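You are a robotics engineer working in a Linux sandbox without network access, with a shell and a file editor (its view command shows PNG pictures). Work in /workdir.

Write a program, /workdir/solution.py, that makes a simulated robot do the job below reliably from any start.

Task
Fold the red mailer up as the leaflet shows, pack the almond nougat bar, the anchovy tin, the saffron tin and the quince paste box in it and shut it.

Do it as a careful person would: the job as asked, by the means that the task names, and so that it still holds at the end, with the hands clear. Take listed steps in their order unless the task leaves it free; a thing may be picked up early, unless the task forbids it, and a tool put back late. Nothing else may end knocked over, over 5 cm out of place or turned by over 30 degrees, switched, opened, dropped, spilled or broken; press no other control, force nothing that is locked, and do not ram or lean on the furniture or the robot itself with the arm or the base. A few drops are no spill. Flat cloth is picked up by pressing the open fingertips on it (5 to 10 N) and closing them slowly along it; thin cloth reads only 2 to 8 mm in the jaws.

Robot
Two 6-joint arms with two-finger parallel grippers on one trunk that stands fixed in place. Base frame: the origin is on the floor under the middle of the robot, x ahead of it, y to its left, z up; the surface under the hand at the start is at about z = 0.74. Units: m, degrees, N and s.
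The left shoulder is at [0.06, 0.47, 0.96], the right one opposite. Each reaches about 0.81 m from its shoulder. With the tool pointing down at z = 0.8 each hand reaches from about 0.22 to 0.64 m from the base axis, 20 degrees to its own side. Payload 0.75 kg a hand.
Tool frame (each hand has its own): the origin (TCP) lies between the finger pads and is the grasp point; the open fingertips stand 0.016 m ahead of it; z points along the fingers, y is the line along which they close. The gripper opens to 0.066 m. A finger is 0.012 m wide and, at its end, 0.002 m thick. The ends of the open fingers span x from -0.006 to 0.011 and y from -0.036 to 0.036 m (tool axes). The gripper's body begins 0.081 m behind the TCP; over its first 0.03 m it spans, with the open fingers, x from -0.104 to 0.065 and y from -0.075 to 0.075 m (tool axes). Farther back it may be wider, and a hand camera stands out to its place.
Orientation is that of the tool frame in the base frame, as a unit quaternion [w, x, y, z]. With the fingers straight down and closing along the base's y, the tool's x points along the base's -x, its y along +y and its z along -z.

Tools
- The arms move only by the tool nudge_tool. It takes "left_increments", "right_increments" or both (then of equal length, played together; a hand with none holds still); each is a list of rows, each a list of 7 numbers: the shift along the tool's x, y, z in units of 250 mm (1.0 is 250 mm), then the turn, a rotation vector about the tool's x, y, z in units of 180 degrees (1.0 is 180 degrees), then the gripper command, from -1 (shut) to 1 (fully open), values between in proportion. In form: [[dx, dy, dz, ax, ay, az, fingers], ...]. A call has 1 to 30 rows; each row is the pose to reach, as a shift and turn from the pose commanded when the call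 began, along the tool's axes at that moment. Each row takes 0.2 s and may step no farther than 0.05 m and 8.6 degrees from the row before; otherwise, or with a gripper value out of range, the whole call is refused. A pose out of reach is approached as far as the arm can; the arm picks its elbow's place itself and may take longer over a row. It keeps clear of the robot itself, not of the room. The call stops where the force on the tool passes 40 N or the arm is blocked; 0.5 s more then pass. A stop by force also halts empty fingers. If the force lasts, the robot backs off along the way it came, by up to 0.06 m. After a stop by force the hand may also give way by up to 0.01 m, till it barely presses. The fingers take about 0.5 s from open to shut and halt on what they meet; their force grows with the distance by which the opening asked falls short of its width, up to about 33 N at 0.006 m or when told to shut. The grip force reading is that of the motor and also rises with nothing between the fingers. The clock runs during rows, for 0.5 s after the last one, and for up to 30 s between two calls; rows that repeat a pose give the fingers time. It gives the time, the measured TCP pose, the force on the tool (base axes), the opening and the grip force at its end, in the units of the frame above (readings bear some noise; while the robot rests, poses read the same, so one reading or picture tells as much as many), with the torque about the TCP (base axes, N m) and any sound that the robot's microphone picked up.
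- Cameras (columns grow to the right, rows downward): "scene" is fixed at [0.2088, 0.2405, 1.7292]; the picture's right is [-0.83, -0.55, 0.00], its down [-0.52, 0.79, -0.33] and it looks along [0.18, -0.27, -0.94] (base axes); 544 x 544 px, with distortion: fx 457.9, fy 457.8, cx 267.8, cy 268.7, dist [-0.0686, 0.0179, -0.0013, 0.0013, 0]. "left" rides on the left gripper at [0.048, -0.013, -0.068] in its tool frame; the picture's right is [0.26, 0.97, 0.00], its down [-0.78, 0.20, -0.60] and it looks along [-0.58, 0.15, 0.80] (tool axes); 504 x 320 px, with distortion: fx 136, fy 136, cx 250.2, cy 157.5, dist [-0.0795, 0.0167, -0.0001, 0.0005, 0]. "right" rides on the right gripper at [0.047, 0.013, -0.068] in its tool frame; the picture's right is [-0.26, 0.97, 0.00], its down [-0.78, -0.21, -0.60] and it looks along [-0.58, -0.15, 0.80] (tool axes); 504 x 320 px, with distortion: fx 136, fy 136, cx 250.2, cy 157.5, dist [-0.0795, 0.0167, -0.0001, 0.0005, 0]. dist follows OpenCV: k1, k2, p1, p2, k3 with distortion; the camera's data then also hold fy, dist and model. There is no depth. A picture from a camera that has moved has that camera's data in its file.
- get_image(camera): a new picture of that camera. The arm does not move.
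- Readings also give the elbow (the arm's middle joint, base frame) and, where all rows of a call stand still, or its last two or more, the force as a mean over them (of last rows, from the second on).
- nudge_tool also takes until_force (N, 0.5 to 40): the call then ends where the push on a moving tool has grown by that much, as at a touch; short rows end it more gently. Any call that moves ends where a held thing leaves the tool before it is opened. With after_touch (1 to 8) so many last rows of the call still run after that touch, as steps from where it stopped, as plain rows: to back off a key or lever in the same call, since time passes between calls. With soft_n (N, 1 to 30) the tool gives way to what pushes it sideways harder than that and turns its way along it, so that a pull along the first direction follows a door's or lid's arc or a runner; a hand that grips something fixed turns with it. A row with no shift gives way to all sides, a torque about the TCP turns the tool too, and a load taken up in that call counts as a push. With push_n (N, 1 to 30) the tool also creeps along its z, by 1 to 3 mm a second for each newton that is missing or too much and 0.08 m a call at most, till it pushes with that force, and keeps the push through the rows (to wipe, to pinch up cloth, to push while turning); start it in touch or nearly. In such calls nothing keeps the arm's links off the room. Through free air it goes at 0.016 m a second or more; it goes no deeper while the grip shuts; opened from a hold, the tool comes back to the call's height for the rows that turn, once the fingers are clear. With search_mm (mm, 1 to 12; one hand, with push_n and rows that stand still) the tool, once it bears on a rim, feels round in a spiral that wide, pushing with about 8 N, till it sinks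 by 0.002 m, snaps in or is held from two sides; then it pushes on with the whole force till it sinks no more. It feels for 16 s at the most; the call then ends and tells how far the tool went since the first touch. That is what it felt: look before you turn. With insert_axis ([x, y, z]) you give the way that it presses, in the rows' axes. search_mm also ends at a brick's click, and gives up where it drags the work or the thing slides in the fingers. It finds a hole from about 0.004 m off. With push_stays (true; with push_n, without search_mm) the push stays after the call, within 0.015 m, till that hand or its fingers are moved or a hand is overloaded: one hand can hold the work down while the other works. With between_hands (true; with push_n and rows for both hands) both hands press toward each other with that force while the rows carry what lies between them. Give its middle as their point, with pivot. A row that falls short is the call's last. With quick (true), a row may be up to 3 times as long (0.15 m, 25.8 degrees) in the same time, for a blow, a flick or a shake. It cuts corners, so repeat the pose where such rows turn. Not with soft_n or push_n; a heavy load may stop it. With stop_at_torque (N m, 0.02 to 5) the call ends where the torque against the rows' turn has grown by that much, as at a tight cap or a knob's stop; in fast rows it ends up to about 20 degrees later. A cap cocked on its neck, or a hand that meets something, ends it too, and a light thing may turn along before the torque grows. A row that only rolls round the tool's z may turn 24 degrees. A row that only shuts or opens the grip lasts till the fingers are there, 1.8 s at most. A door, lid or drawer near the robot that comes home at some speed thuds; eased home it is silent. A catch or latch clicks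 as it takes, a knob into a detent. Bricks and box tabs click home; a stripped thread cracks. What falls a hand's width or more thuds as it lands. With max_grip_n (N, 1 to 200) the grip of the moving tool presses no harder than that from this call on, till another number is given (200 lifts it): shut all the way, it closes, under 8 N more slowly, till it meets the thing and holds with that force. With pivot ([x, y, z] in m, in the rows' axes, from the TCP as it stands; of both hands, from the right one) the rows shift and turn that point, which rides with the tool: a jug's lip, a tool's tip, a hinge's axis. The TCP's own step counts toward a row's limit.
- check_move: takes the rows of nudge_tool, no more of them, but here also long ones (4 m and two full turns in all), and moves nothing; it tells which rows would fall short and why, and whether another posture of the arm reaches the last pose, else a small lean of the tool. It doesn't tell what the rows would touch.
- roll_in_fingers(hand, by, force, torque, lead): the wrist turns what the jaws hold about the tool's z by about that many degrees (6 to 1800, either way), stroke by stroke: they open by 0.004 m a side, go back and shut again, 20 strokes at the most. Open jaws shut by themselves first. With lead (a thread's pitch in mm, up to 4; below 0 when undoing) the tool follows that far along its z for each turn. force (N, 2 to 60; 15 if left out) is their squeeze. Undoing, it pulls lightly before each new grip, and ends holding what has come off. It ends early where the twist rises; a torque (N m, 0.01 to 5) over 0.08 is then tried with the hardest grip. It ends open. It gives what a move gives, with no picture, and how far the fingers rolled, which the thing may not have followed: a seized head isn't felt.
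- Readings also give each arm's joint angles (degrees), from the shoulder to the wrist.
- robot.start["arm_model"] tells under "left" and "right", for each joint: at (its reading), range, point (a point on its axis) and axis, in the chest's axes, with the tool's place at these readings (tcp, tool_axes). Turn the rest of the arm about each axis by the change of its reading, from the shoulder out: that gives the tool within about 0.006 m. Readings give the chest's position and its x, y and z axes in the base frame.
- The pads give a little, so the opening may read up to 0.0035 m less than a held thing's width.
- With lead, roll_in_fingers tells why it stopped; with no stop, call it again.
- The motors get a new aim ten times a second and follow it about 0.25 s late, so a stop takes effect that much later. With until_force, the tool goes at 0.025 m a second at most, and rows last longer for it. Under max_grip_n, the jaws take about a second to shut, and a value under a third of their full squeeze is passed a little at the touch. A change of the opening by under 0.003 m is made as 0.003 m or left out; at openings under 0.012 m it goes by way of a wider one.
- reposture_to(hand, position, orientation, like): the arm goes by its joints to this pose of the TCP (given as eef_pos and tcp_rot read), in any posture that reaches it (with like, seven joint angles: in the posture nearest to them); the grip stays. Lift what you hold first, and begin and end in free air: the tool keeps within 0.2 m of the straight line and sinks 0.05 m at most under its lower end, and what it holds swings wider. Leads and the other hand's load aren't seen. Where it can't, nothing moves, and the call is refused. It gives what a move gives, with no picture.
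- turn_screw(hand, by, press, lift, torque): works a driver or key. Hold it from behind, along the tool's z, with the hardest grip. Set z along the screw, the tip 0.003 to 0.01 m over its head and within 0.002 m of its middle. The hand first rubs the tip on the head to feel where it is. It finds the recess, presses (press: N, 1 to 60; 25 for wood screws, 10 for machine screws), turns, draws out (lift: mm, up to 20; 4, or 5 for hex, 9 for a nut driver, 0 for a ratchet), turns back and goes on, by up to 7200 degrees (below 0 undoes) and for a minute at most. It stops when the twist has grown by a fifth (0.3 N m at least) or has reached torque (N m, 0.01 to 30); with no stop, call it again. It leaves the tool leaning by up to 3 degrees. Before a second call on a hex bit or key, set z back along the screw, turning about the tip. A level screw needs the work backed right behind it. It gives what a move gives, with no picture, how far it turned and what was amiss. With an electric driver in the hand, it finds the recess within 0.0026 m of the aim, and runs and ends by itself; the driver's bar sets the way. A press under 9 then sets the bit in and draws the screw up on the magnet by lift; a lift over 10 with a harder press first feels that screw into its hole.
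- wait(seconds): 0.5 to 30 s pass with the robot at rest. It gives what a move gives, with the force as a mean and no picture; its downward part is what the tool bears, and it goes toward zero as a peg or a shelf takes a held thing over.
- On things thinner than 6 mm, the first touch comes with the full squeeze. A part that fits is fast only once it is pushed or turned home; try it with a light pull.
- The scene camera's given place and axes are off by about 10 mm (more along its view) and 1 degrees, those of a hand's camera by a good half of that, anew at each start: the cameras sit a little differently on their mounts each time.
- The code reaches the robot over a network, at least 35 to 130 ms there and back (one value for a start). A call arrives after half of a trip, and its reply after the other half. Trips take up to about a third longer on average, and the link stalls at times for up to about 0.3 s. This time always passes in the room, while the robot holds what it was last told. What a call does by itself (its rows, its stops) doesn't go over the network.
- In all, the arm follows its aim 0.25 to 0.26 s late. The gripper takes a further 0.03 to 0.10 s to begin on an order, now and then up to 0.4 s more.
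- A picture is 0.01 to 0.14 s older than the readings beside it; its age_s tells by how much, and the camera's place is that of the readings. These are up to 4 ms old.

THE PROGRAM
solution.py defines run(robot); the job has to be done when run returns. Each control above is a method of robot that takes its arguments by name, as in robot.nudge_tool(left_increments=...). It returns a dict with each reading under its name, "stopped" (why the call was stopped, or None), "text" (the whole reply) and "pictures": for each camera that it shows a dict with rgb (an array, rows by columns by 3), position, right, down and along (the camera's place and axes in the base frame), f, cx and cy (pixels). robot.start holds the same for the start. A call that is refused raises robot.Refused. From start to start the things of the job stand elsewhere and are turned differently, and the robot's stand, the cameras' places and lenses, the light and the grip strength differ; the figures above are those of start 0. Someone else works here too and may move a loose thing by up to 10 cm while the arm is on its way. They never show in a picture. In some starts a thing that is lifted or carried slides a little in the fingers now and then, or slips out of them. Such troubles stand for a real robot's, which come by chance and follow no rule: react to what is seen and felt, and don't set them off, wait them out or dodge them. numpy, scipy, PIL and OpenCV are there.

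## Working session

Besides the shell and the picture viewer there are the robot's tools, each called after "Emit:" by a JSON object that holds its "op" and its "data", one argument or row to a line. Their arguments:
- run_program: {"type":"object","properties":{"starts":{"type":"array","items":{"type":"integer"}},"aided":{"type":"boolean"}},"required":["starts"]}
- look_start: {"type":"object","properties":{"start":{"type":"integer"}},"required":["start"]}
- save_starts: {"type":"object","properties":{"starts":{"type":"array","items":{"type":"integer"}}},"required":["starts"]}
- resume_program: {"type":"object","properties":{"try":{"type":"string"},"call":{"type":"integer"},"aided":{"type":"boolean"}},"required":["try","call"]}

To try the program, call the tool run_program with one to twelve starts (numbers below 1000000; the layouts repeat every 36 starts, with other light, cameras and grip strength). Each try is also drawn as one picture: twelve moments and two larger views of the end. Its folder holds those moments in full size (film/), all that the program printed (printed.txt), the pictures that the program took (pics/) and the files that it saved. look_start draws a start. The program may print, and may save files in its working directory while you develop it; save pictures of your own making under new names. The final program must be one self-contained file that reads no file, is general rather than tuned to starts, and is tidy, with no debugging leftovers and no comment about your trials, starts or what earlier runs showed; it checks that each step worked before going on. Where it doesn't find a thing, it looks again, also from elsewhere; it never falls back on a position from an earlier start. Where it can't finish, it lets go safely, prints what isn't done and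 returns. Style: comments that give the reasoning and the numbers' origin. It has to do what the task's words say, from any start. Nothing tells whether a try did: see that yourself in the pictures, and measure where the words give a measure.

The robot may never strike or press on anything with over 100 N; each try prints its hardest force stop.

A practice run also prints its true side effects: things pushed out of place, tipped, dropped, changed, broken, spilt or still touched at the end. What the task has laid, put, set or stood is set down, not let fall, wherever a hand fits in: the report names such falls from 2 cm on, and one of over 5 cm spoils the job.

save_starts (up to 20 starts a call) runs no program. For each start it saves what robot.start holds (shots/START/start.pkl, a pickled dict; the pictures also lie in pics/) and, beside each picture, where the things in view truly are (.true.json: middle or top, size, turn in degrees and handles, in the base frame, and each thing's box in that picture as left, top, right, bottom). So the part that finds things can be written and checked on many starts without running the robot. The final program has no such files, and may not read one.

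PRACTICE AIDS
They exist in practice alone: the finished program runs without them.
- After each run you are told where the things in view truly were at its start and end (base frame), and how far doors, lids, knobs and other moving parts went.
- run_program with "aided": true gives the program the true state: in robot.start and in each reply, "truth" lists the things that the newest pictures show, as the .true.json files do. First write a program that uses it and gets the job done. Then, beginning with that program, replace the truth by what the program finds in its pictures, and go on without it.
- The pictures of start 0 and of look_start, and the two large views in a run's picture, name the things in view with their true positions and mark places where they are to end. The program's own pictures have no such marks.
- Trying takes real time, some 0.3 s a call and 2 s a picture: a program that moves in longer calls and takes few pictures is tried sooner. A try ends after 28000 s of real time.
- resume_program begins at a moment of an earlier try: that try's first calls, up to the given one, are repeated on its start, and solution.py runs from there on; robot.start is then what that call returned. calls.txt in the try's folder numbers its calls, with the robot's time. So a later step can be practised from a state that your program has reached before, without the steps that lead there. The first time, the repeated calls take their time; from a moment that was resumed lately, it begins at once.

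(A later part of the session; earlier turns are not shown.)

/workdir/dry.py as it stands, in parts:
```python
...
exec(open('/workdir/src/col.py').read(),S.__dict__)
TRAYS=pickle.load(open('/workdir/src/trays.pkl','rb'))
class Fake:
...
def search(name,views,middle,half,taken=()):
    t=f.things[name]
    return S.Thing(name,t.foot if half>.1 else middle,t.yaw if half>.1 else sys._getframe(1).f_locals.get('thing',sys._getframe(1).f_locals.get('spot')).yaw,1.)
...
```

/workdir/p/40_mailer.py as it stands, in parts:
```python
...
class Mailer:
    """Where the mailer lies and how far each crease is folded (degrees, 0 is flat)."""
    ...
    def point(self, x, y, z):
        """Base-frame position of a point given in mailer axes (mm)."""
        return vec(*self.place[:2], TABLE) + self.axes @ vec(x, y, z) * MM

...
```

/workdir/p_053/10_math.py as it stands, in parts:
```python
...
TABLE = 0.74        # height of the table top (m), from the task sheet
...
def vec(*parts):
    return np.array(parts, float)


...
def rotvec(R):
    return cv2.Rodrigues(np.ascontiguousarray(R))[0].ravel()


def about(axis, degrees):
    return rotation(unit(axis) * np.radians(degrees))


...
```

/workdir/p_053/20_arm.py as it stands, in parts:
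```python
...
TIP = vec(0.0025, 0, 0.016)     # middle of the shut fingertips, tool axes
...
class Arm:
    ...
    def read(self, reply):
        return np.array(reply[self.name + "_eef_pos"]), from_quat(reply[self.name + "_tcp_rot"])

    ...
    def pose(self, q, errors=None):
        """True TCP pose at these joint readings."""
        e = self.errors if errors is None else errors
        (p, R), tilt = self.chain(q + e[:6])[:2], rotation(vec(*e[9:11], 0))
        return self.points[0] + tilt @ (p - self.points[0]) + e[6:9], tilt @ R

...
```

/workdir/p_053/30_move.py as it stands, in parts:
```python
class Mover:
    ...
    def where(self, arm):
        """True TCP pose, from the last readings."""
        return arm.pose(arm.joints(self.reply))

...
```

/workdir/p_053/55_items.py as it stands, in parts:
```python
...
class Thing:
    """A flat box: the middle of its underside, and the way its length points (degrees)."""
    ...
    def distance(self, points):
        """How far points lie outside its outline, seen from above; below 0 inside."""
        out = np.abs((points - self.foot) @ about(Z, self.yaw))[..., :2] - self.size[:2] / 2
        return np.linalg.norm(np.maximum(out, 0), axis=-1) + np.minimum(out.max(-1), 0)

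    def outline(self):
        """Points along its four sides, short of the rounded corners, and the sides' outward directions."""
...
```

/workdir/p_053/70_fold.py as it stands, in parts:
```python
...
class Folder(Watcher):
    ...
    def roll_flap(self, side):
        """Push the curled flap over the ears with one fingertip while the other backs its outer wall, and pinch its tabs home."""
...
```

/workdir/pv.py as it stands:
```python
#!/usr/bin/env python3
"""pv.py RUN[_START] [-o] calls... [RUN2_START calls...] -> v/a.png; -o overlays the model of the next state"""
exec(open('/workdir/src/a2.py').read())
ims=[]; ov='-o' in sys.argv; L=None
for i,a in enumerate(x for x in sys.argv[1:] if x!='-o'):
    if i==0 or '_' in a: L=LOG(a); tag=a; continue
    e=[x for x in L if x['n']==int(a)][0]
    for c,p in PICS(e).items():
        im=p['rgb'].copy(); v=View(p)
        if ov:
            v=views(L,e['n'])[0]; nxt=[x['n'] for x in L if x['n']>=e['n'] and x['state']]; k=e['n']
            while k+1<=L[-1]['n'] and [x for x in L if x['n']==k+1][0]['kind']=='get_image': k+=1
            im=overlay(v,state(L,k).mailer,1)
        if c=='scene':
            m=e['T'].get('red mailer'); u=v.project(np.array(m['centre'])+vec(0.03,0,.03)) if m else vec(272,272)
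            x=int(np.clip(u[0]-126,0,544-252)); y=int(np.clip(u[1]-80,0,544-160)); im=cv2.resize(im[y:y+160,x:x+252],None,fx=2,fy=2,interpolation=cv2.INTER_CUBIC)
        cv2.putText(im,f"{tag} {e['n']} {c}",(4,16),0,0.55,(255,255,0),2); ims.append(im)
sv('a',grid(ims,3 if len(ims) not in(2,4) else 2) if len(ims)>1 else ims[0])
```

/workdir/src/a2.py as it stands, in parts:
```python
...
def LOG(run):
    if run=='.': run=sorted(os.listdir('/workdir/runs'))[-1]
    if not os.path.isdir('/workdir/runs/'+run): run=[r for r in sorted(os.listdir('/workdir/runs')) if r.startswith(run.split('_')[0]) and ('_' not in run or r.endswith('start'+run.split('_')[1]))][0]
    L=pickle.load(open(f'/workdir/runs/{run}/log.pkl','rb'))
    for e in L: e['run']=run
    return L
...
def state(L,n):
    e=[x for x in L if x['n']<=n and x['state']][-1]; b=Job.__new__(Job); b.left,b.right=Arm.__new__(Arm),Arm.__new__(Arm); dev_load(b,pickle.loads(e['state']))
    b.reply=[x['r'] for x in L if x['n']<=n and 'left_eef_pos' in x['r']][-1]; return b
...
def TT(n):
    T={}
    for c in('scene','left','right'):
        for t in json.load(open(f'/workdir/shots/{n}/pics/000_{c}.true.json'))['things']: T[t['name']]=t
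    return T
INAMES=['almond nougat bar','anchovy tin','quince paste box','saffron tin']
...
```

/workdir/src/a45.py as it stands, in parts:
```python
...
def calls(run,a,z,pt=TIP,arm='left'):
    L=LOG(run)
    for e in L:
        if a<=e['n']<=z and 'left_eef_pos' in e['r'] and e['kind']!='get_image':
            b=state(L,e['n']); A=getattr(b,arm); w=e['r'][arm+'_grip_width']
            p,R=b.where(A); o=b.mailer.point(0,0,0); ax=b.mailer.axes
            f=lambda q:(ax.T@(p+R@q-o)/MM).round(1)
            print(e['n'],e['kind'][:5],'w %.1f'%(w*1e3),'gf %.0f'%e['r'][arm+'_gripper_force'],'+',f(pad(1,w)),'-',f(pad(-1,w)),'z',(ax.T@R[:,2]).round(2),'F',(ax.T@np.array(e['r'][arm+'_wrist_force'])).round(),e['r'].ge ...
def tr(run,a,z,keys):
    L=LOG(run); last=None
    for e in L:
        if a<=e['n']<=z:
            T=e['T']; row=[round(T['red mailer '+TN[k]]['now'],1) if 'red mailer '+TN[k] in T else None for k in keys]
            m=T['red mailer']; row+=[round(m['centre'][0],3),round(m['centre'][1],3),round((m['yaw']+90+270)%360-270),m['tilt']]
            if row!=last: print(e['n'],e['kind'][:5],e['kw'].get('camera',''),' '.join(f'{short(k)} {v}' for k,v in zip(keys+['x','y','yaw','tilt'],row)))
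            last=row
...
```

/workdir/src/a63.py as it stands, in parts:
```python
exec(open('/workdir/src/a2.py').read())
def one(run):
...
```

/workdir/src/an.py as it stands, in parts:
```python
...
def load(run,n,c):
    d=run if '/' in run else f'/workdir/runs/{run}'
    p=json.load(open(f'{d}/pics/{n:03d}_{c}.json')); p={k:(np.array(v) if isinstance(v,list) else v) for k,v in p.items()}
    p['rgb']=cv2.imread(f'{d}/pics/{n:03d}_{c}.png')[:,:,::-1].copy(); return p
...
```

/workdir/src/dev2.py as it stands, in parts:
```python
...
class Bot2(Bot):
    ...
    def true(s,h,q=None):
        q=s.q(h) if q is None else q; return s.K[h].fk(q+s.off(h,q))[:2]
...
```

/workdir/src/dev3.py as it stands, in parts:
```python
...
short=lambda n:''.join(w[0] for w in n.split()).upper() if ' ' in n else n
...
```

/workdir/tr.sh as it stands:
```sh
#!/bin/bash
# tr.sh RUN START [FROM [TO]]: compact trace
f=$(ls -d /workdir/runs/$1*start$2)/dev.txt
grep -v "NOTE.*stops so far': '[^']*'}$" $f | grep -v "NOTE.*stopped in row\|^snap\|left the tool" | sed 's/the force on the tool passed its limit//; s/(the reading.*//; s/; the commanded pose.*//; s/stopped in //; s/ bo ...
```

```bash
cd /workdir && cat > /tmp/t.py <<'EOF'
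exec(open('/workdir/src/a2.py').read())
L=LOG('053_126')
for e in L:
    if 179<=e['n']<=181: print(e['n'],e['r']['left_joint angles'],e['r']['text'][:330].replace('\n',' ') if 'reach' in e['r']['text'] else '')
TR=pickle.load(open('src/trays.pkl','rb'))
for n in range(36):
    v=TR[n]['tray']; tray=Thing('tray',vec(*v[:2],TABLE),v[2]); ymax=tray.outline()[0][...,1].max()
    def least(x,yaw):
        for y in np.arange(.1,.4,.005):
            m=Mailer(x,y,yaw)
            if min(tray.distance(m.point(a,-223,0)) for a in range(-59,60,10))>.022: return round(float(y),3)
    if ymax+.247>.235: print(n,round(ymax+.247,3),[least(x,yaw) for x,yaw in((.42,-4),(.44,-4),(.42,-20),(.42,-35),(.42,15))],np.round(v,2))
EOF
python3 /tmp/t.py; sed -n 1,40p src/col.py
```

```text
179 [-32.2, 33.3, 0.0, 112.8, 53.3, 59.6, -84.1] 
180 [12.9, 13.8, 0.0, 135.2, 0.7, 8.2, 6.6] time: 430.3 left_eef_pos: [0.4125, 0.389, 0.796] left_tcp_rot: [0.196, 0.047, 0.979, -0.036] left_wrist_force: [-0.4, 1.5, 2.2] left_wrist_torque: [-0.03, 0.11, 0.0] left_grip_width: 0.0421 left_gripper_force: 0.4 left_joint angles: [12.9, 13.8, 0.0, 135.2, 0.7, 8.2, 6.6] left_elbow: [0.186, 0.4409, 1.2369] left hand out of reac
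181 [13.1, 13.0, 0.0, 135.2, 1.6, 8.5, 5.5] 
6 0.276 [0.28, 0.28, 0.28, 0.26, 0.21] [  0.34  -0.13 113.  ]
10 0.252 [0.22, 0.23, 0.185, 0.135, 0.235] [ 0.47 -0.14 30.  ]
18 0.299 [0.295, 0.315, 0.235, 0.165, 0.305] [ 0.45 -0.1  43.45]
29 0.271 [0.28, 0.275, 0.27, 0.24, 0.28] [  0.38  -0.13 -77.  ]
31 0.257 [0.27, 0.265, 0.275, 0.18, 0.265] [  0.48  -0.13 -26.  ]
# offline clearance of the gripper against the mailer's panels (mm)
def _box(x,y,z,d=6):
    g=np.stack(np.meshgrid(*[np.linspace(a,b,max(2,int(abs(b-a)/d)+1)) for a,b in(x,y,z)],indexing='ij'),-1)
    m=np.ones(g.shape[:3],bool); m[1:-1,1:-1,1:-1]=False; return g[m]
def parts(f,hand=1):
    g=33*(1+f)/2; P={}
    for s in(1,-1):
        pts=[]
        for z in np.arange(16,-70,-3.):
            k=min(1,(16-z)/55); pts.append(_box((-2.5-23.5*k,7.5+22.5*k),(s*g,s*(g+2+26*k)),(z,z),4))
        P['f+' if s>0 else 'f-']=np.vstack(pts)
    P['rail']=_box((-25,25),(-76,76),(-75,-100)); P['cube']=_box((25,65),(-13*hand-12,-13*hand+12),(-66,-95))
    P['wrist']=_box((-30,30),(-40,40),(-94,-210)); P['d405']=np.vstack([_box((-104,-55),(-25,25),(-81,-135)),_box((-60,0),(-15,15),(-110,-150))])
    return P
_D=[ndimage.distance_transform_edt(np.pad(PANEL_MAP[::4,::4]!=i+1,100,constant_values=True)) for i in range(len(NAMES))]
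def gaps(m,p,R,f,skip=(),hand=1,limit=12):
    out={}; Rs,ts=m.frames()[:2]
    for k,pts in parts(f,hand).items():
        W=pts*MM@R.T+p; z=(W[:,2].min()-TABLE)/MM
        if z<limit: out[k,'table']=z
        for i,n in enumerate(NAMES):
            if (k[0]=='f' and n in skip): continue
            Lc=(W-ts[i])@Rs[i]/MM; c=np.round(Lc[:,:2]-GRID_ORIGIN+100).astype(int).clip(0,np.array(_D[i].shape)-1); d2=_D[i][c[:,0],c[:,1]]
            d=np.hypot(d2,Lc[:,2]).min()-1.3; ins=Lc[d2==0,2]
            if len(ins) and ins.min()<0<ins.max(): d=-min(-ins.min(),ins.max())-1.3
            if d<limit and not(abs(Rs[i][2,2])>.999 and ts[i][2]<TABLE+.003): out[k,short(n)]=d
    return ' '.join(f'{a}/{b}:{v:.0f}' for (a,b),v in out.items())
ARM={h:Arm(pickle.load(open('/workdir/shots/0/start.pkl','rb')),h) for h in('left','right')}
def qs(h,p,R,fl=False):
    q=ARM[h].posture(p,R,fl); return None if q is None else np.degrees(q).round().astype(int).tolist()
def minx(p,R,f=1): W=np.vstack(list(parts(f).values()))*MM@R.T+p; W=W[W[:,2]<.87]; return round(W[:,0].min(),3)
```

```bash
cd /workdir && cat > /tmp/t.py <<'EOF'
exec(open('/workdir/src/a2.py').read())
L=LOG('053_126')
for e in L:
    if e['n'] in(180,181,199,200): t=e['r']['text']; i=t.find('left hand out'); print(e['n'],t[i:i+330].replace('\n',' ') if i>0 else '')
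b=state(L,177); rows=[]
b.play=lambda r,**k: rows.append(np.degrees([q for q,f in r[b.left]]).round()) if b.left in r else None
b.robot=type('R',(),{'snap':lambda s:None})(); b.survey=lambda *a,**k:None; b.heard=''
b.roll_flap('left')
for r in rows[2:4]: print(r[::2].astype(int).tolist())
EOF
python3 /tmp/t.py
```

```text
180 left hand out of reach, approached as far as the arm can: row 22 (row 22: the arm can't take that pose from this posture; short by 0.005 m and 2.0 degrees) right_eef_pos: [0.4096, 0.1176, 0.7639] right_tcp_rot: [0.228, -0.622, 0.718, 0.214] right_wrist_force: [2.6, 2.3, 19.3] right_wrist_torque: [0.05, -0.22, 0.09] right_grip_wi
181 
199 left hand out of reach, approached as far as the arm can: row 16 (row 16: the arm can't take that pose from this posture; short by 0.005 m and 2.0 degrees) right_eef_pos: [0.4061, 0.1183, 0.764] right_tcp_rot: [0.226, -0.627, 0.713, 0.217] right_wrist_force: [6.5, 8.3, 17.7] right_wrist_torque: [-0.08, -0.16, 0.23] right_grip_wi
200 
[[-31, 30, 114, 54, 59, -83], [-29, 28, 117, 56, 58, -82], [-26, 26, 119, 57, 57, -81], [-24, 24, 120, 58, 56, -81], [-22, 23, 122, 60, 55, -80], [-19, 22, 124, 62, 53, -81], [-17, 23, 125, 65, 51, -82], [-14, 24, 127, 68, 49, -83], [-7, 18, 131, 70, 36, -79], [3, 14, 135, 63, 19, -64], [12, 13, 135, 16, 8, -10], [19, 15, 134, -39, 14, 51]]
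[[21, 16, 133, -45, 17, 58], [21, 17, 134, -49, 18, 62], [17, 15, 135, -43, 12, 53], [11, 14, 136, -12, 7, 18], [11, 14, 136, -12, 7, 18], [11, 14, 136, -12, 7, 18], [11, 14, 136, -12, 7, 18]]
```

```bash
cd /workdir && for s in 115 133 135; do ./tr.sh 053 $s 400 | grep -A6 slide | head -16 | cut -c1-110; done; cat > /tmp/t.py <<'EOF'
exec(open('/workdir/src/a45.py').read())
import re
for s in(115,133,135):
    L=LOG(f'053_{s}'); by={e['n']:e for e in L}
    m=re.search(r' >(\d+) slide (.*\w)',open(f'/workdir/runs/053_start{s}/dev.txt').read()); n=int(m[1]); name=m[2]
    for k in range(n+5,n+13):
        e=by[k]; b=state(L,k); p,R=b.where(b.right); pa,Ra=b.right.pose(b.right.aim); t=e['T'][name]
        print(s,k,e['kind'][:5],'tip',((p+R@TIP-t['centre'])*1e3).round(),'aim',((pa+Ra@TIP-t['centre'])*1e3).round(),'z',R[:,2].round(2),np.round(b.reply['right_wrist_force']),t['centre'],t['yaw'],e['T']['black treats tray']['centre'] if k==n+5 else '')
EOF
python3 /tmp/t.py
```

```text
 >452 slide almond nougat bar 
  #456 almond 0.89 at 0.216 -0.211 92 err -1 4 1 
  #458 almond 0.81 at 0.213 -0.211 92 err -4 4 1 
#462 pack_in almond nougat bar t=988
  #466 almond 0.26 at 0.232 -0.207 84 err 15 8 -7 
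  FAILED 466 Failed("the almond nougat bar isn't where it was") ['pack_in:1719', 'pack:1574', 'approach:1517']
#466 recover t=994
--
 >480 slide almond nougat bar 
  #485 almond 0.89 at 0.214 -0.211 92 err -3 4 1 
  #487 almond 0.77 at 0.217 -0.211 92 err 0 4 1 
#491 pack_in almond nougat bar t=1041
  #495 almond 0.23 at 0.234 -0.209 88 err 17 6 -3 
  FAILED 495 Failed("the almond nougat bar isn't where it was") ['pack_in:1719', 'pack:1574', 'approach:1517']
#495 recover t=1046
--
 >432 slide quince paste 
  #436 quince 0.97 at 0.249 -0.197 80 err -7 3 0 
  #438 quince 0.93 at 0.253 -0.195 80 err -3 5 0 
#442 pack_in quince paste t=1011
  #446 quince 0.19 at 0.240 -0.219 176 err -16 -19 -84 
  FAILED 446 Failed("the quince paste isn't where it was") ['pack_in:1719', 'pack:1574', 'approach:1517']
#446 recover t=1018
--
 >460 slide quince paste 
  #465 quince 0.97 at 0.249 -0.197 80 err -7 3 0 
  #467 quince 0.96 at 0.251 -0.195 80 err -5 5 0 
#471 pack_in quince paste t=1070
  #475 quince 0.18 at 0.237 -0.219 0 err -19 -19 -80 
  FAILED 475 Failed("the quince paste isn't where it was") ['pack_in:1719', 'pack:1574', 'approach:1517']
#475 recover t=1076
--
 >416 slide saffron tin 
  #420 saffron 0.89 at 0.232 -0.316 76 err 0 -4 -2 
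  #422 saffron 0.85 at 0.232 -0.316 76 err 0 -4 -2 
#426 pack_in saffron tin t=956
  #430 saffron 0.80 at 0.231 -0.314 76 err -1 -2 -2 
  #432 saffron 0.54 at 0.231 -0.316 76 err -1 -4 -2 
  #439 carry 0.345 0.060 -3 err 4 -6 -1 ag 0.72 
115 457 nudge tip [-4.  8. 44.] aim [-6.  2. 40.] z [-0.16  0.02 -0.99] [1. 1. 4.] [0.217, -0.215, 0.752] 91.0 [0.315, -0.214, 0.746]
115 458 get_i tip [-4.  8. 44.] aim [-6.  2. 40.] z [-0.16  0.02 -0.99] [1. 1. 4.] [0.217, -0.215, 0.752] 91.0 
115 459 nudge tip [-4.  9. 25.] aim [-6.  2. 22.] z [-0.16  0.02 -0.99] [ 1. -1.  4.] [0.217, -0.215, 0.752] 91.0 
115 460 nudge tip [-5.  7. 12.] aim [-7.  0.  7.] z [-0.17  0.01 -0.99] [-2. -2.  3.] [0.217, -0.215, 0.752] 91.0 
115 461 nudge tip [57.  9. 15.] aim [53.  4.  7.] z [-0.15  0.03 -0.99] [-5. -5.  2.] [0.217, -0.215, 0.752] 91.0 
115 462 nudge tip [51. 10. 96.] aim [49.  5. 90.] z [-0.16  0.02 -0.99] [ 1. -1. -6.] [0.217, -0.215, 0.752] 91.0 
115 463 nudge tip [51. 10. 97.] aim [49.  5. 90.] z [-0.15  0.02 -0.99] [ 2.  2. -6.] [0.217, -0.215, 0.752] 91.0 
115 464 nudge tip [ 55.  10. 104.] aim [53.  6. 97.] z [ 0.01  0.09 -1.  ] [ 7.  6. -3.] [0.217, -0.215, 0.752] 91.0 
133 437 nudge tip [-7. 10. 46.] aim [-11.   5.  39.] z [-0.07  0.03 -1.  ] [2. 1. 4.] [0.256, -0.2, 0.752] -100.0 [0.284, -0.286, 0.746]
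133 438 get_i tip [-7. 10. 46.] aim [-11.   5.  39.] z [-0.07  0.03 -1.  ] [2. 1. 4.] [0.256, -0.2, 0.752] -100.0 
133 439 nudge tip [-8. 10. 29.] aim [-11.   5.  21.] z [-0.07  0.03 -1.  ] [2. 1. 4.] [0.256, -0.2, 0.752] -100.0 
133 440 nudge tip [-10.   6.  12.] aim [-13.   2.   6.] z [-0.08  0.02 -1.  ] [ 0. -1.  3.] [0.256, -0.2, 0.752] -100.0 
133 441 nudge tip [ 12. -57.  13.] aim [  8. -63.   6.] z [-0.08  0.02 -1.  ] [ 4.  7. -7.] [0.256, -0.2, 0.752] -100.0 
133 442 nudge tip [ 12. -54.  94.] aim [ 10. -57.  89.] z [-0.07  0.03 -1.  ] [ 0. -1. -6.] [0.256, -0.2, 0.752] -100.0 
133 443 nudge tip [ 12. -53.  95.] aim [ 10. -57.  89.] z [-0.07  0.03 -1.  ] [ 0. -2. -6.] [0.256, -0.2, 0.752] -100.0 
133 444 nudge tip [ 17. -55. 105.] aim [ 14. -58. 100.] z [-0.01  0.3  -0.96] [ 8.  5. -2.] [0.256, -0.2, 0.752] -100.0 
135 421 nudge tip [-1.  2. 43.] aim [-4. -3. 39.] z [-0.15  0.06 -0.99] [ 2. -0.  4.] [0.232, -0.312, 0.752] 78.0 [0.29, -0.243, 0.746]
135 422 get_i tip [-1.  2. 43.] aim [-4. -3. 39.] z [-0.15  0.06 -0.99] [ 2. -0.  4.] [0.232, -0.312, 0.752] 78.0 
135 423 nudge tip [-0.  3. 25.] aim [-4. -3. 21.] z [-0.15  0.05 -0.99] [2. 0. 4.] [0.232, -0.312, 0.752] 78.0 
135 424 nudge tip [-2.  2. 10.] aim [-5. -4.  7.] z [-0.15  0.05 -0.99] [2. 0. 3.] [0.232, -0.312, 0.752] 78.0 
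135 425 nudge tip [32. 38. 12.] aim [28. 32.  7.] z [-0.14  0.06 -0.99] [-5. -6.  2.] [0.232, -0.312, 0.752] 78.0 
135 426 nudge tip [27. 34. 94.] aim [26. 31. 89.] z [-0.15  0.06 -0.99] [-1. -0. -5.] [0.232, -0.312, 0.752] 78.0 
135 427 nudge tip [27. 34. 94.] aim [26. 31. 89.] z [-0.15  0.06 -0.99] [-0.  1. -5.] [0.232, -0.312, 0.752] 78.0 
135 428 nudge tip [ 32.  33. 105.] aim [ 30.  30. 100.] z [-0.12  0.05 -0.99] [ 0. -1. -6.] [0.232, -0.312, 0.752] 78.0 
```

```bash
cd /workdir; cat > /tmp/t.py <<'EOF'
exec(open('/workdir/src/a45.py').read())
import re
for s in(108,110,114,115,121,133,135):
    L=LOG(f'053_{s}'); by={e['n']:e for e in L}
    for i,e in enumerate(L):
        g=e['kw'].get('max_grip_n')
        if g and e['n']>330:
            b=state(L,e['n']-1); side='right' if g==12 and abs(b.where(b.right)[0][2]-.77)<.03 else b.carrying or ('right' if b.where(b.right)[0][2]<.83 else 'left'); A=getattr(b,side)
            p,R=b.where(A); pa,Ra=A.pose(A.aim)
            nm=min(INAMES,key=lambda k:np.linalg.norm(vec(*L[i+1]['T'][k]['centre'])-p)); t=L[i+1]['T'][nm]
            if g==12: print(s,e['n'],nm[:4],side[0],'grip err',((p-pa)*1e3).round(),'tipz %.0f'%(((p+R@TIP)[2]-.744)*1e3),end=' ')
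            elif b.mailer.place is not None and p[2]<.83:
                t=L[min(i+2,len(L)-1)]['T'][nm]; m=L[min(i+2,len(L)-1)]['T']['red mailer']; ax=about(Z,m['yaw']+90)
                print('| rel err',((p-pa)*1e3).round(),'lies',(ax.T@(vec(*t['centre'])-vec(*m['centre'][:2],TABLE))*1e3).round(),round((t['yaw']-m['yaw']+90)%180-90),t['tilt'])
EOF
python3 /tmp/t.py; python3 - <<'EOF'
import json
for t in json.load(open('/workdir/shots/0/pics/000_scene.true.json'))['things']:
    if 'mailer' not in t['name'] or t['name']=='red mailer': print({k:v for k,v in t.items() if k not in('box',)})
EOF
```

```text
108 350 anch r grip err [4. 4. 8.] tipz 13 | rel err [ 3.  3. 10.] lies [ 5. -3. 11.] 0 0
108 370 quin r grip err [4. 1. 9.] tipz 16 | rel err [ 6.  4. 15.] lies [ 7. 42. 28.] 0 0
108 390 quin r grip err [ 3.  5. 17.] tipz 39 | rel err [0. 0. 0.] lies [ 7. 42. 28.] 0 0
110 339 anch r grip err [1. 5. 7.] tipz 12 | rel err [ 3.  4. 13.] lies [ 3. -3. 11.] 0 0
| rel err [0. 0. 0.] lies [  70. -300.   12.] 50 0
110 379 quin r grip err [3. 5. 8.] tipz 14 | rel err [ 2.  4. 11.] lies [ 3. 33. 28.] 1 0
110 399 saff r grip err [4. 4. 7.] tipz 12 | rel err [2. 3. 9.] lies [  3. -29.  28.] 0 0
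110 419 almo r grip err [4. 4. 9.] tipz 14 | rel err [ 3.  3. 10.] lies [ 4. -4. 45.] 1 1
114 381 anch r grip err [ 3.  5. 10.] tipz 17 | rel err [ 1.  4. 11.] lies [  -3. -190.    8.] 0 0
114 397 anch l grip err [-1. -0. -0.] tipz 1 | rel err [0. 1. 1.] lies [ 2.  2. 11.] 1 0
| rel err [0. 0. 0.] lies [  19. -525.   12.] 28 0
114 437 quin r grip err [ 4.  4. 10.] tipz 17 | rel err [ 2.  3. 11.] lies [  -3. -192.    8.] 0 0
114 453 quin l grip err [-0.  0.  0.] tipz 1 | rel err [1. 1. 1.] lies [ 2. 34. 28.] 1 0
114 473 saff r grip err [2. 6. 7.] tipz 14 | rel err [ 3.  4. 14.] lies [  -0. -190.    8.] 0 0
114 489 saff l grip err [1. 1. 0.] tipz 1 | rel err [ 1. -0.  2.] lies [  4. -33.  28.] 3 0
114 511 almo l grip err [-1. -0.  0.] tipz 5 | rel err [1. 0. 0.] lies [ 3.  0. 45.] 1 1
115 370 anch r grip err [2. 5. 7.] tipz 13 | rel err [ 4.  3. 11.] lies [ 4. -2. 11.] 0 0
115 390 quin r grip err [ 3.  4. 11.] tipz 17 | rel err [0. 0. 0.] lies [  72. -307.   12.] -84 0
115 420 quin r grip err [ 3.  5. 11.] tipz 13 | rel err [ 3.  4. 13.] lies [ 3. 31. 28.] 0 0
115 440 saff r grip err [4. 5. 7.] tipz 12 | rel err [ 1.  3. 10.] lies [  1. -31.  28.] 0 0
| rel err [-1.  3.  9.] lies [-0.  1. 11.] -1 0
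121 350 quin r grip err [-1. -1. -2.] tipz 5 | rel err [0. 0. 1.] lies [ 1. 34. 28.] 0 0
121 370 saff r grip err [ 0. -1.  1.] tipz 6 | rel err [0. 1. 2.] lies [  1. -26.  28.] -1 0
121 390 almo r grip err [ 0. -0.  0.] tipz 7 | rel err [-1.  0.  3.] lies [  0. -14.  45.] -1 1
| rel err [0. 0. 0.] lies [ -16. -387.   12.] 88 0
133 420 anch r grip err [4. 5. 5.] tipz 11 | rel err [1. 1. 7.] lies [ 2.  3. 11.] 1 0
135 384 anch r grip err [4. 6. 7.] tipz 13 | rel err [ 2.  3. 10.] lies [ 2.  5. 11.] 0 0
135 404 quin r grip err [2. 6. 4.] tipz 10 | rel err [2. 3. 9.] lies [ 2. 29. 28.] 0 0
135 434 saff r grip err [4. 5. 4.] tipz 12 | rel err [ 3.  6. 13.] lies [  4. -32.  28.] 1 0
| rel err [0. 0. 0.] lies [ -31. -265.   12.] 82 0
135 476 almo r grip err [4. 6. 8.] tipz 13 | rel err [ 2.  5. 12.] lies [ 3.  7. 45.] 0 0
{'name': 'red mailer', 'centre': [0.35, 0.148, 0.741], 'size': [0.196, 0.118, 0.003], 'yaw': -80.0, 'tilt': 0, 'foot_top_z': [0.74, 0.743]}
{'name': 'almond nougat bar', 'centre': [0.328, -0.225, 0.752], 'size': [0.135, 0.046, 0.017], 'yaw': 67.0, 'tilt': 0, 'foot_top_z': [0.744, 0.761]}
{'name': 'anchovy tin', 'centre': [0.4, -0.255, 0.752], 'size': [0.1, 0.046, 0.017], 'yaw': 67.0, 'tilt': 0, 'foot_top_z': [0.744, 0.761]}
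{'name': 'saffron tin', 'centre': [0.476, -0.333, 0.752], 'size': [0.052, 0.036, 0.016], 'yaw': 157.0, 'tilt': 0, 'foot_top_z': [0.744, 0.76]}
{'name': 'quince paste box', 'centre': [0.508, -0.255, 0.752], 'size': [0.064, 0.046, 0.017], 'yaw': 157.0, 'tilt': 0, 'foot_top_z': [0.744, 0.761]}
{'name': 'black treats tray', 'centre': [0.418, -0.263, 0.746], 'size': [0.19, 0.29, 0.013], 'yaw': 67.0, 'tilt': 0, 'foot_top_z': [0.74, 0.753]}
```

```bash
cd /workdir && cat > /tmp/t.py <<'EOF'
exec(open('/workdir/src/a45.py').read())
for s in(108,121):
    L=LOG(f'053_{s}'); last=None
    for i,e in enumerate(L[1:-1],1):
        if e['kind']=='get_image' or not e['state']: 
            if not e['r'].get('stopped') and e['kind']!='reposture_to': continue
        b=state(L,e['n']); A=b.right; p,R=A.read(e['r']); d=(p-A.commanded[0])*1e3; a=np.degrees(rotvec(R@A.commanded[1].T))
        if e['r'].get('stopped'):
            k=[x for x in L[i+1:] if x['kind']!='get_image'][:2]; prev=[x for x in L[:i] if x['kind']!='get_image'][-1]
            print(s,e['n'],'STOP',e['r']['stopped'][11:50],'R before',np.array(prev['r']['right_eef_pos'])*1e3,'at',p*1e3,'after',np.array(k[0]['r']['right_eef_pos'])*1e3,'F',prev['r']['right_wrist_force'][2],e['r']['right_wrist_force'][2],k[0]['r']['right_wrist_force'][2])
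        elif e['kind']=='reposture_to' and e['kw']['hand']=='right': print(s,e['n'],'reposture right')
        elif p[2]>.97 and p[1]<-.38 and (last is None or np.abs(d-last).max()>1): print(s,e['n'],'parked',d.round(1),a.round(1)); last=d
L=LOG('053_108'); print([e['r']['stopped'] for e in L if e['r'].get('stopped')][0])
EOF
python3 /tmp/t.py
```

```text
Traceback (most recent call last):
  File "/tmp/t.py", line 7, in <module>
    b=state(L,e['n']); A=b.right; p,R=A.read(e['r']); d=(p-A.commanded[0])*1e3; a=np.degrees(rotvec(R@A.commanded[1].T))
  File "<string>", line 28, in state
IndexError: list index out of range
```

```bash
cd /workdir && sed -i "s/for i,e in enumerate(L\[1:-1\],1):/for i,e in enumerate(L[5:-3],5):/" /tmp/t.py && python3 /tmp/t.py
```

```text
108 6 parked [-1.9  1.8 -4.7] [-0.4  0.8  0. ]
108 18 parked [-3.   1.1 -5.5] [-0.3  0.7 -0.1]
108 35 parked [ 0.2 -0.  -2.6] [-0.1  0.9  0.1]
108 43 parked [-1.5  2.1 -4.1] [-0.4  0.9  0.7]
108 71 parked [ 0.7  0.6 -2.9] [-0.   0.7  0.8]
108 72 parked [-0.3  0.3 -3.2] [-0.   0.8  0.6]
108 75 parked [-1.3 -0.6 -3.2] [-0.   0.8  0.3]
108 108 parked [-0.2  1.8 -3.9] [-0.1  0.8  0.4]
108 111 parked [-1.8  0.5 -4.6] [-0.2  1.   0.2]
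108 189 STOP row 3 (left hand): the held thing left  R before [397.   -6.4 757.8] at [396.9  -6.2 757.9] after [396.8  -6.9 757.8] F 21.0 0.6 1.3
108 190 STOP row 2 (left hand): the held thing left  R before [396.9  -6.2 757.9] at [396.8  -6.9 757.8] after [397.3  -7.2 757.5] F 0.6 1.3 11.3
108 200 parked [-2.   1.3 -6. ] [1.3 0.3 0.4]
108 209 parked [-2.6  0.3 -6. ] [1.3 0.2 0.2]
108 269 STOP row 4 (left hand): the held thing left  R before [428.4  -7.3 810.6] at [428.2  -7.3 810.9] after [428.5  -7.9 811. ] F 19.8 -1.2 18.4
108 295 parked [-0.6  3.2 -2.9] [ 1.2 -0.1 -0.2]
108 301 parked [-1.2  2.2 -3.5] [ 1.2  0.  -0.2]
108 342 parked [ 0.3  1.5 -2.6] [ 1.4 -0.2  0.1]
108 394 parked [-0.7  2.9 -3.8] [ 1.3 -0.2  0.7]
108 404 parked [-1.2  1.  -2.4] [1.1 0.1 0.3]
108 406 parked [-4.1 -2.5 -3.9] [ 1.   0.1 -0.3]
108 416 parked [-1.3  2.1 -1.7] [ 1.3 -0.   0.1]
108 418 parked [-4.  -1.4 -3.1] [ 1.3 -0.1 -0.4]
108 428 parked [-1.2  2.9 -0.9] [ 1.1 -0.2  0.4]
108 430 parked [-4.1  0.1 -2.2] [ 1.3 -0.  -0.3]
121 6 parked [-3.   2.2 -5.9] [-0.2  0.9 -0.3]
121 35 parked [ 3.6 -0.3 -4.3] [-0.2  0.8  0.1]
121 43 parked [ 0.1  1.1 -4.6] [-0.3  1.2  0.4]
121 70 parked [ 0.9  1.9 -3.4] [-0.1  0.8  0.5]
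121 73 parked [-0.7  1.2 -4.4] [-0.1  0.9  0.2]
121 107 parked [ 0.2  2.7 -6.6] [-0.4  1.1  0.5]
121 108 parked [-0.8  2.3 -6.9] [-0.4  1.1  0.4]
121 110 parked [-1.5  1.2 -7.3] [-0.4  1.1  0.3]
121 183 parked [ 2.4 -0.1 -2.5] [-0.1  1.   0.4]
121 188 parked [ 1.4 -0.8 -3.4] [-0.2  1.2  0.3]
121 275 parked [-0.6  1.1 -5.4] [-0.2  0.9 -0.3]
121 280 parked [-1.6  0.4 -5.9] [-0.3  1.2 -0.2]
121 322 parked [-1.3  0.8 -3.4] [-0.1  0.6 -0.1]
121 415 parked [ 0.3  3.3 -3.3] [-0.1  0.9  0. ]
121 419 parked [-0.8  2.8 -4. ] [-0.1  1.2 -0.1]
121 432 parked [-1.3  1.8 -4. ] [-0.3  1.2 -0.1]
121 449 parked [ 0.4  2.2 -3.4] [-0.   1.1  0.1]
121 452 parked [-0.6  1.8 -4. ] [-0.2  1.2  0.1]
121 467 parked [-1.2  0.8 -4.2] [-0.2  1.2  0.1]
stopped in row 3 (left hand): the held thing left the tool; the commanded pose is now the measured one
```

```bash
cd /workdir && cat > /tmp/t.py <<'EOF'
exec(open('/workdir/src/a45.py').read())
res=pickle.load(open('v/new.pkl','rb'))
print([f"{r['run'][-3:]} {short(k)} {r['truth'][k]:.0f}/{r['fit'][k]:.0f}" for r in res if r['kind']=='wing' for k in r['keys'] if 'wing' in k])
print(sorted(round(r['truth'][k]) for r in res if r['kind']=='ear' for k in r['keys'] if 'ear' in k))
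for s in(121,110):
    L=LOG(f'053_{s}'); n=[r['n'] for r in res if r['kind']=='wing' and r['run']==f'053_start{s}'][-1]
    tr(f'053_{s}',n-12,n,['left wing','lid']); calls(f'053_{s}',n-10,n-4)
tr('053_121',402,423,['left wing','right wing','lid','tuck','left rim','left inner'])
EOF
python3 /tmp/t.py
```

```text
['t42 RW 81/82', 't42 LW 1/4', 't42 LW 1/1', 't42 LW 1/1', 't42 LW 1/3', 't42 LW 2/2', 't42 LW 1/5', 't43 RW 5/7', 't49 RW 91/92', 't49 LW 6/8', 't49 LW 6/7', 't49 LW 89/96', '108 RW 88/90', '108 LW 92/94', '110 RW 85/85', '110 LW 94/95', '114 RW 91/92', '114 LW 91/93', '115 RW 91/91', '115 LW 89/90', '121 RW 91/91', '121 LW 83/85', '133 RW 87/88', '133 LW 90/92', '135 RW 91/92', '135 LW 90/92']
[91, 92, 92, 92, 92, 92, 92, 93, 93, 93, 93, 93, 93, 93, 93, 93, 93, 94, 94, 94, 94, 94, 94, 94, 94, 94, 94, 95, 96, 97, 97, 98]
296 nudge  LW -1.4 lid -0.6 x 0.349 y 0.097 yaw -5 tilt 0
300 nudge  LW 86.7 lid 1.3 x 0.349 y 0.097 yaw -5 tilt 1
301 nudge  LW 146.3 lid 0.2 x 0.349 y 0.097 yaw -5 tilt 2
302 wait  LW 146.4 lid 0.2 x 0.349 y 0.097 yaw -5 tilt 2
303 nudge  LW 89.3 lid 0.6 x 0.349 y 0.097 yaw -5 tilt 1
304 nudge  LW 83.0 lid 0.6 x 0.349 y 0.097 yaw -5 tilt 1
305 nudge  LW 83.0 lid 0.6 x 0.348 y 0.097 yaw -5 tilt 0
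298 nudge w 19.7 gf 0 + [ 99.5 189.1 165.6] - [ 79.8 189.2 165.3] z [-0.   -0.97 -0.26] F [-8. -2.  4.]  
299 nudge w 19.7 gf 0 + [ 99.2 125.2  97.1] - [ 79.5 125.3  96.8] z [-0.   -0.97 -0.26] F [-0.  0.  4.]  
300 nudge w 45.7 gf 0 + [ 73.1  86.7 100.1] - [27.4 86.9 99.5] z [-0.   -0.97 -0.25] F [ 4.  3. -8.]  
301 nudge w 10.4 gf 4 + [ 57.4  71.7 102.4] - [ 47.   71.7 102.3] z [ 0.01 -0.97 -0.26] F [ 8.  1. -6.]  
302 wait w 10.4 gf 4 + [ 57.3  71.8 102.5] - [ 46.9  71.7 102.4] z [ 0.01 -0.97 -0.26] F [ 6. -0. -6.]  
303 nudge w 32.0 gf 0 + [ 58.8  86.9 101.5] - [ 26.8  86.6 101.2] z [ 0.01 -0.97 -0.26] F [ 5. -2. -2.]  
304 nudge w 44.0 gf 0 + [ 68.9 161.1  95.8] - [ 24.9 160.8  95.5] z [ 0.01 -0.97 -0.26] F [-7. -2.  5.]  
305 nudge  LW -1.2 lid 0.6 x 0.347 y 0.056 yaw -5 tilt 0
307 nudge  LW 99.1 lid 2.4 x 0.346 y 0.057 yaw -4 tilt 1
308 nudge  LW 156.6 lid 0.3 x 0.346 y 0.057 yaw -4 tilt 0
309 nudge  LW 161.7 lid -0.7 x 0.345 y 0.057 yaw -4 tilt 1
310 nudge  LW 165.1 lid -0.3 x 0.345 y 0.057 yaw -3 tilt 1
311 wait  LW 165.0 lid -0.3 x 0.345 y 0.057 yaw -3 tilt 1
312 nudge  LW 110.5 lid -0.9 x 0.345 y 0.057 yaw -4 tilt 0
313 nudge  LW 94.4 lid -0.9 x 0.345 y 0.057 yaw -4 tilt 0
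307 nudge w 46.0 gf 0 + [70.3 90.  99. ] - [24.3 90.  97.3] z [ 0.01 -0.97 -0.26] F [ 1.  5. -8.]  
308 nudge w 13.0 gf 1 + [ 56.7  70.8 102.3] - [ 43.7  70.7 101.8] z [ 0.02 -0.97 -0.26] F [-0. -0.  1.]  stopped in row 8 (left hand): the held t
309 nudge w 10.6 gf 2 + [ 56.5  70.5 104.1] - [ 45.9  70.4 103.7] z [ 0.02 -0.97 -0.26] F [-2.  0.  2.]  stopped in row 1 (left hand): the held t
310 nudge w 8.8 gf 1 + [ 55.9  70.9 104.2] - [ 47.2  70.8 103.8] z [ 0.02 -0.97 -0.26] F [ 4. -1. -8.]  
311 wait w 9.0 gf 2 + [ 56.   70.7 104.5] - [ 47.   70.6 104.1] z [ 0.02 -0.97 -0.26] F [ 5. -1. -6.]  
312 nudge w 31.2 gf 0 + [ 58.8  85.7 108.2] - [ 27.7  85.8 106.5] z [ 0.01 -0.97 -0.25] F [ 7. -2. -7.]  
313 nudge w 44.2 gf 0 + [ 69.6 162.1 101.4] - [ 25.5 162.1  99. ] z [ 0.01 -0.97 -0.25] F [ 8. -1. -6.]  
402 nudge  LW 82.8 RW 91.2 lid -50.9 tuck 81.0 LR 81.0 LI 98.2 x 0.348 y 0.096 yaw -5 tilt 0
412 nudge  LW 82.8 RW 91.2 lid 10.4 tuck 109.0 LR 81.0 LI 98.2 x 0.348 y 0.096 yaw -5 tilt 0
413 nudge  LW 82.8 RW 91.2 lid 10.4 tuck 108.7 LR 81.0 LI 98.2 x 0.348 y 0.096 yaw -5 tilt 0
414 nudge  LW 82.8 RW 91.2 lid 10.4 tuck 108.5 LR 81.0 LI 98.2 x 0.348 y 0.096 yaw -5 tilt 0
415 nudge  LW 82.8 RW 91.2 lid 10.4 tuck 107.7 LR 81.0 LI 98.2 x 0.348 y 0.096 yaw -5 tilt 0
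416 nudge  LW 83.8 RW 91.2 lid 33.1 tuck 129.0 LR 95.0 LI 85.4 x 0.331 y 0.098 yaw -3 tilt 0
417 nudge  LW 83.0 RW 91.2 lid 12.5 tuck 88.5 LR 93.8 LI 85.5 x 0.308 y 0.099 yaw -3 tilt 0
418 nudge  LW 83.0 RW 91.2 lid 12.5 tuck 91.3 LR 93.8 LI 85.5 x 0.308 y 0.099 yaw -3 tilt 0
419 nudge  LW 83.0 RW 91.2 lid 8.8 tuck 84.6 LR 93.8 LI 85.5 x 0.291 y 0.098 yaw -1 tilt 0
420 nudge  LW 83.0 RW 91.2 lid 6.4 tuck 82.2 LR 93.8 LI 85.5 x 0.291 y 0.098 yaw -1 tilt 0
421 nudge  LW 82.9 RW 91.1 lid 6.4 tuck 82.2 LR 93.8 LI 85.5 x 0.291 y 0.098 yaw -1 tilt 0
```

```bash
cd /workdir && cat > /tmp/t.py <<'EOF'
exec(open('/workdir/src/a45.py').read())
L=LOG('053_115')
for e in L:
    if 389<=e['n']<=397:
        b=state(L,e['n']); t=e['T']['quince paste box']; print(e['n'],e['kind'][:5],e['r'].get('time'),b.where(b.right)[0].round(3).tolist(),b.reply['right_grip_width'],t['centre'],t['yaw'],t['tilt'],(e['r'].get('stopped') or '')[:70],e['r'].get('heard',''))
# outside moves and in-hand slides
for run in sorted(os.listdir('runs')):
    if not run.startswith(('053','045','046')): continue
    L=LOG(run); last={}
    for e in L:
        for k in INAMES+['black treats tray']+[x for x in e['T'] if 'leaflet' in x]:
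            if k in e['T']:
                c=vec(*e['T'][k]['centre'])
                if k in last and np.linalg.norm(c-last[k])>.008 and 'right_eef_pos' in e['r'] and min(np.linalg.norm(vec(*e['r'][h+'_eef_pos'])-c) for h in('left','right'))>.04: print(run,e['n'],k,last[k].round(3).tolist(),c.round(3).tolist(),'hand',e['r']['right_eef_pos'])
                last[k]=c
EOF
python3 /tmp/t.py
```

```text
389 nudge 871.3 [0.395, -0.164, 0.777] 0.0605 [0.394, -0.17, 0.752] -179.0 0  
390 nudge 873.9 [0.395, -0.165, 0.775] 0.0444 [0.394, -0.167, 0.753] -179.0 0  
391 nudge 875.0 [0.395, -0.164, 0.807] 0.0444 [0.394, -0.167, 0.784] -179.0 0  
392 nudge 878.2 [0.331, -0.126, 0.807] 0.0444 [0.333, -0.131, 0.784] -95.0 2  
393 nudge 879.4 [0.33, -0.126, 0.846] 0.0444 [0.332, -0.132, 0.823] -95.0 2  
394 get_i None [0.33, -0.126, 0.846] 0.0444 [0.332, -0.132, 0.823] -95.0 2  
395 get_i None [0.33, -0.126, 0.846] 0.0444 [0.332, -0.132, 0.823] -95.0 2  
396 nudge 883.4 [0.341, -0.022, 0.851] 0.0238 [0.338, -0.076, 0.748] -87.0 0 stopped in row 6 (right hand): the held thing left the tool; the comma 
397 nudge 888.4 [0.394, -0.162, 0.787] 0.0 [0.338, -0.076, 0.748] -87.0 0  
053_start110 356 quince paste box [0.462, -0.262, 0.752] [0.394, -0.246, 0.752] hand [0.4652, -0.2564, 0.8029]
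053_start114 414 quince paste box [0.41, -0.191, 0.752] [0.375, -0.145, 0.752] hand [0.415, -0.191, 0.8064]
053_start114 416 quince paste box [0.375, -0.145, 0.752] [0.349, -0.112, 0.752] hand [0.4171, -0.1866, 0.8178]
053_start114 529 almond nougat bar [0.362, 0.302, 0.785] [0.351, 0.155, 0.785] hand [0.2864, -0.4272, 0.9985]
053_start114 529 anchovy tin [0.361, 0.303, 0.751] [0.35, 0.156, 0.751] hand [0.2864, -0.4272, 0.9985]
053_start114 529 quince paste box [0.365, 0.335, 0.768] [0.353, 0.189, 0.768] hand [0.2864, -0.4272, 0.9985]
053_start114 529 saffron tin [0.36, 0.268, 0.768] [0.349, 0.121, 0.768] hand [0.2864, -0.4272, 0.9985]
053_start114 548 almond nougat bar [0.351, 0.156, 0.785] [0.341, 0.157, 0.785] hand [0.2881, -0.4265, 0.9994]
053_start114 548 anchovy tin [0.35, 0.157, 0.751] [0.34, 0.159, 0.751] hand [0.2881, -0.4265, 0.9994]
053_start114 548 quince paste box [0.354, 0.189, 0.768] [0.343, 0.191, 0.768] hand [0.2881, -0.4265, 0.9994]
053_start115 396 quince paste box [0.332, -0.132, 0.823] [0.338, -0.076, 0.748] hand [0.3435, -0.0239, 0.8521]
053_start121 416 almond nougat bar [0.347, 0.082, 0.785] [0.334, 0.085, 0.785] hand [0.3006, -0.4145, 1.0001]
053_start121 416 anchovy tin [0.348, 0.098, 0.751] [0.332, 0.1, 0.751] hand [0.3006, -0.4145, 1.0001]
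053_start121 416 quince paste box [0.352, 0.13, 0.768] [0.338, 0.132, 0.768] hand [0.3006, -0.4145, 1.0001]
053_start121 417 almond nougat bar [0.334, 0.085, 0.785] [0.316, 0.085, 0.785] hand [0.3003, -0.4144, 1.0]
053_start121 417 anchovy tin [0.332, 0.1, 0.751] [0.314, 0.1, 0.751] hand [0.3003, -0.4144, 1.0]
053_start121 417 quince paste box [0.338, 0.132, 0.768] [0.321, 0.132, 0.768] hand [0.3003, -0.4144, 1.0]
053_start121 419 almond nougat bar [0.316, 0.085, 0.785] [0.301, 0.084, 0.785] hand [0.3, -0.4146, 0.9998]
053_start121 419 anchovy tin [0.314, 0.1, 0.751] [0.298, 0.099, 0.751] hand [0.3, -0.4146, 0.9998]
053_start121 419 quince paste box [0.321, 0.132, 0.768] [0.304, 0.132, 0.768] hand [0.3, -0.4146, 0.9998]
053_start121 432 almond nougat bar [0.3, 0.084, 0.785] [0.355, 0.082, 0.785] hand [0.2995, -0.4156, 0.9998]
053_start121 432 anchovy tin [0.298, 0.099, 0.752] [0.353, 0.097, 0.751] hand [0.2995, -0.4156, 0.9998]
053_start121 432 quince paste box [0.303, 0.132, 0.769] [0.361, 0.129, 0.768] hand [0.2995, -0.4156, 0.9998]
053_start121 450 almond nougat bar [0.355, 0.082, 0.785] [0.338, 0.084, 0.785] hand [0.3005, -0.4154, 1.0001]
053_start121 450 anchovy tin [0.353, 0.097, 0.751] [0.336, 0.099, 0.751] hand [0.3005, -0.4154, 1.0001]
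053_start121 450 quince paste box [0.361, 0.129, 0.768] [0.343, 0.131, 0.768] hand [0.3005, -0.4154, 1.0001]
053_start121 451 almond nougat bar [0.338, 0.084, 0.785] [0.32, 0.083, 0.785] hand [0.3003, -0.4156, 0.9999]
053_start121 451 anchovy tin [0.336, 0.099, 0.751] [0.318, 0.098, 0.751] hand [0.3003, -0.4156, 0.9999]
053_start121 451 quince paste box [0.343, 0.131, 0.768] [0.326, 0.13, 0.768] hand [0.3003, -0.4156, 0.9999]
053_start121 453 almond nougat bar [0.32, 0.083, 0.785] [0.312, 0.086, 0.785] hand [0.3, -0.4158, 0.9998]
053_start121 453 anchovy tin [0.318, 0.098, 0.751] [0.31, 0.102, 0.751] hand [0.3, -0.4158, 0.9998]
053_start121 453 quince paste box [0.326, 0.13, 0.768] [0.317, 0.134, 0.768] hand [0.3, -0.4158, 0.9998]
053_start121 466 almond nougat bar [0.311, 0.087, 0.785] [0.365, 0.082, 0.785] hand [0.2996, -0.4165, 0.9996]
053_start121 466 anchovy tin [0.309, 0.102, 0.752] [0.364, 0.097, 0.751] hand [0.2996, -0.4165, 0.9996]
053_start121 466 quince paste box [0.316, 0.134, 0.769] [0.372, 0.129, 0.768] hand [0.2996, -0.4165, 0.9996]
053_start133 248 mailer leaflet [0.685, 0.196, 0.873] [0.694, 0.167, 0.873] hand [0.3067, -0.4257, 1.0001]
053_start133 339 mailer leaflet [0.694, 0.167, 0.873] [0.706, 0.164, 0.873] hand [0.3105, -0.4241, 1.0021]
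053_start133 395 anchovy tin [0.28, -0.305, 0.752] [0.294, -0.333, 0.752] hand [0.2834, -0.2943, 0.7991]
053_start135 451 almond nougat bar [0.311, -0.147, 0.752] [0.3, -0.203, 0.752] hand [0.3084, -0.1364, 0.8068]
053_start135 503 almond nougat bar [0.35, 0.068, 0.785] [0.338, 0.068, 0.785] hand [0.3018, -0.4123, 1.0035]
053_start135 503 anchovy tin [0.349, 0.065, 0.751] [0.338, 0.065, 0.751] hand [0.3018, -0.4123, 1.0035]
053_start135 503 quince paste box [0.351, 0.089, 0.768] [0.34, 0.089, 0.768] hand [0.3018, -0.4123, 1.0035]
053_start135 503 saffron tin [0.349, 0.028, 0.768] [0.337, 0.028, 0.768] hand [0.3018, -0.4123, 1.0035]
```

```bash
cd /workdir && ./tr.sh 053 133 225 345 | grep "^#\|^ >" | cut -c1-120; cat > /tmp/t.py <<'EOF'
exec(open('/workdir/src/a45.py').read())
L=LOG('053_133'); last=None
for e in L:
    t=e['T'].get('mailer leaflet')
    if t and (last is None or t['centre']!=last['centre'] or t['yaw']!=last['yaw']):
        b=state(L,max(e['n'],6)); print(e['n'],t,b.where(b.left)[0].round(3),b.where(b.left)[1][:,0].round(2),e['T']['red mailer']['centre'],e['T']['red mailer']['yaw']+90); last=t
rows=[]
for n in range(36):
    t=TT(n).get('mailer leaflet')
    if t: rows.append((t['centre'][0],n,t['centre'][1],t['yaw']))
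print(sorted(rows))
EOF
python3 /tmp/t.py; python3 pv.py 053_133 0 239 252
```

```text
#235 fold_in right back ear t=546
 >235 drag [0.415, 0.17, -14.73] [0.415, 0.17, -182.0] [0.415, 0.1, -182.0] 
#269 fold_in right front ear t=625
#281 lock_side right t=653
 >281 lift_flap right 
 >295 raise_flap right 
 >306 roll_flap right 
#324 fold_in right wing t=755
#336 fold_in left wing t=785
 >336 drag [0.415, 0.15, -172.654] [0.415, 0.15, -5.0] [0.35, 0.055, -5.0] 
95 {'name': 'mailer leaflet', 'centre': [0.685, 0.196, 0.873], 'size': [0.42, 0.193, 0.265], 'yaw': -87.0, 'tilt': 0, 'foot_top_z': [0.74, 1.005]} [0.49 0.28 0.78] [ 0.56  0.18 -0.81] [0.423, 0.175, 0.742] -22.0
248 {'name': 'mailer leaflet', 'centre': [0.694, 0.167, 0.873], 'size': [0.42, 0.193, 0.265], 'yaw': -87.0, 'tilt': 0, 'foot_top_z': [0.74, 1.005]} [0.48 0.3  0.92] [ 0.03  1.   -0.02] [0.428, 0.095, 0.741] 178.0
339 {'name': 'mailer leaflet', 'centre': [0.706, 0.164, 0.873], 'size': [0.42, 0.193, 0.265], 'yaw': -89.0, 'tilt': 0, 'foot_top_z': [0.74, 1.005]} [0.46 0.32 0.89] [-0.   -0.29  0.96] [0.425, 0.096, 0.741] 177.0
[]
```

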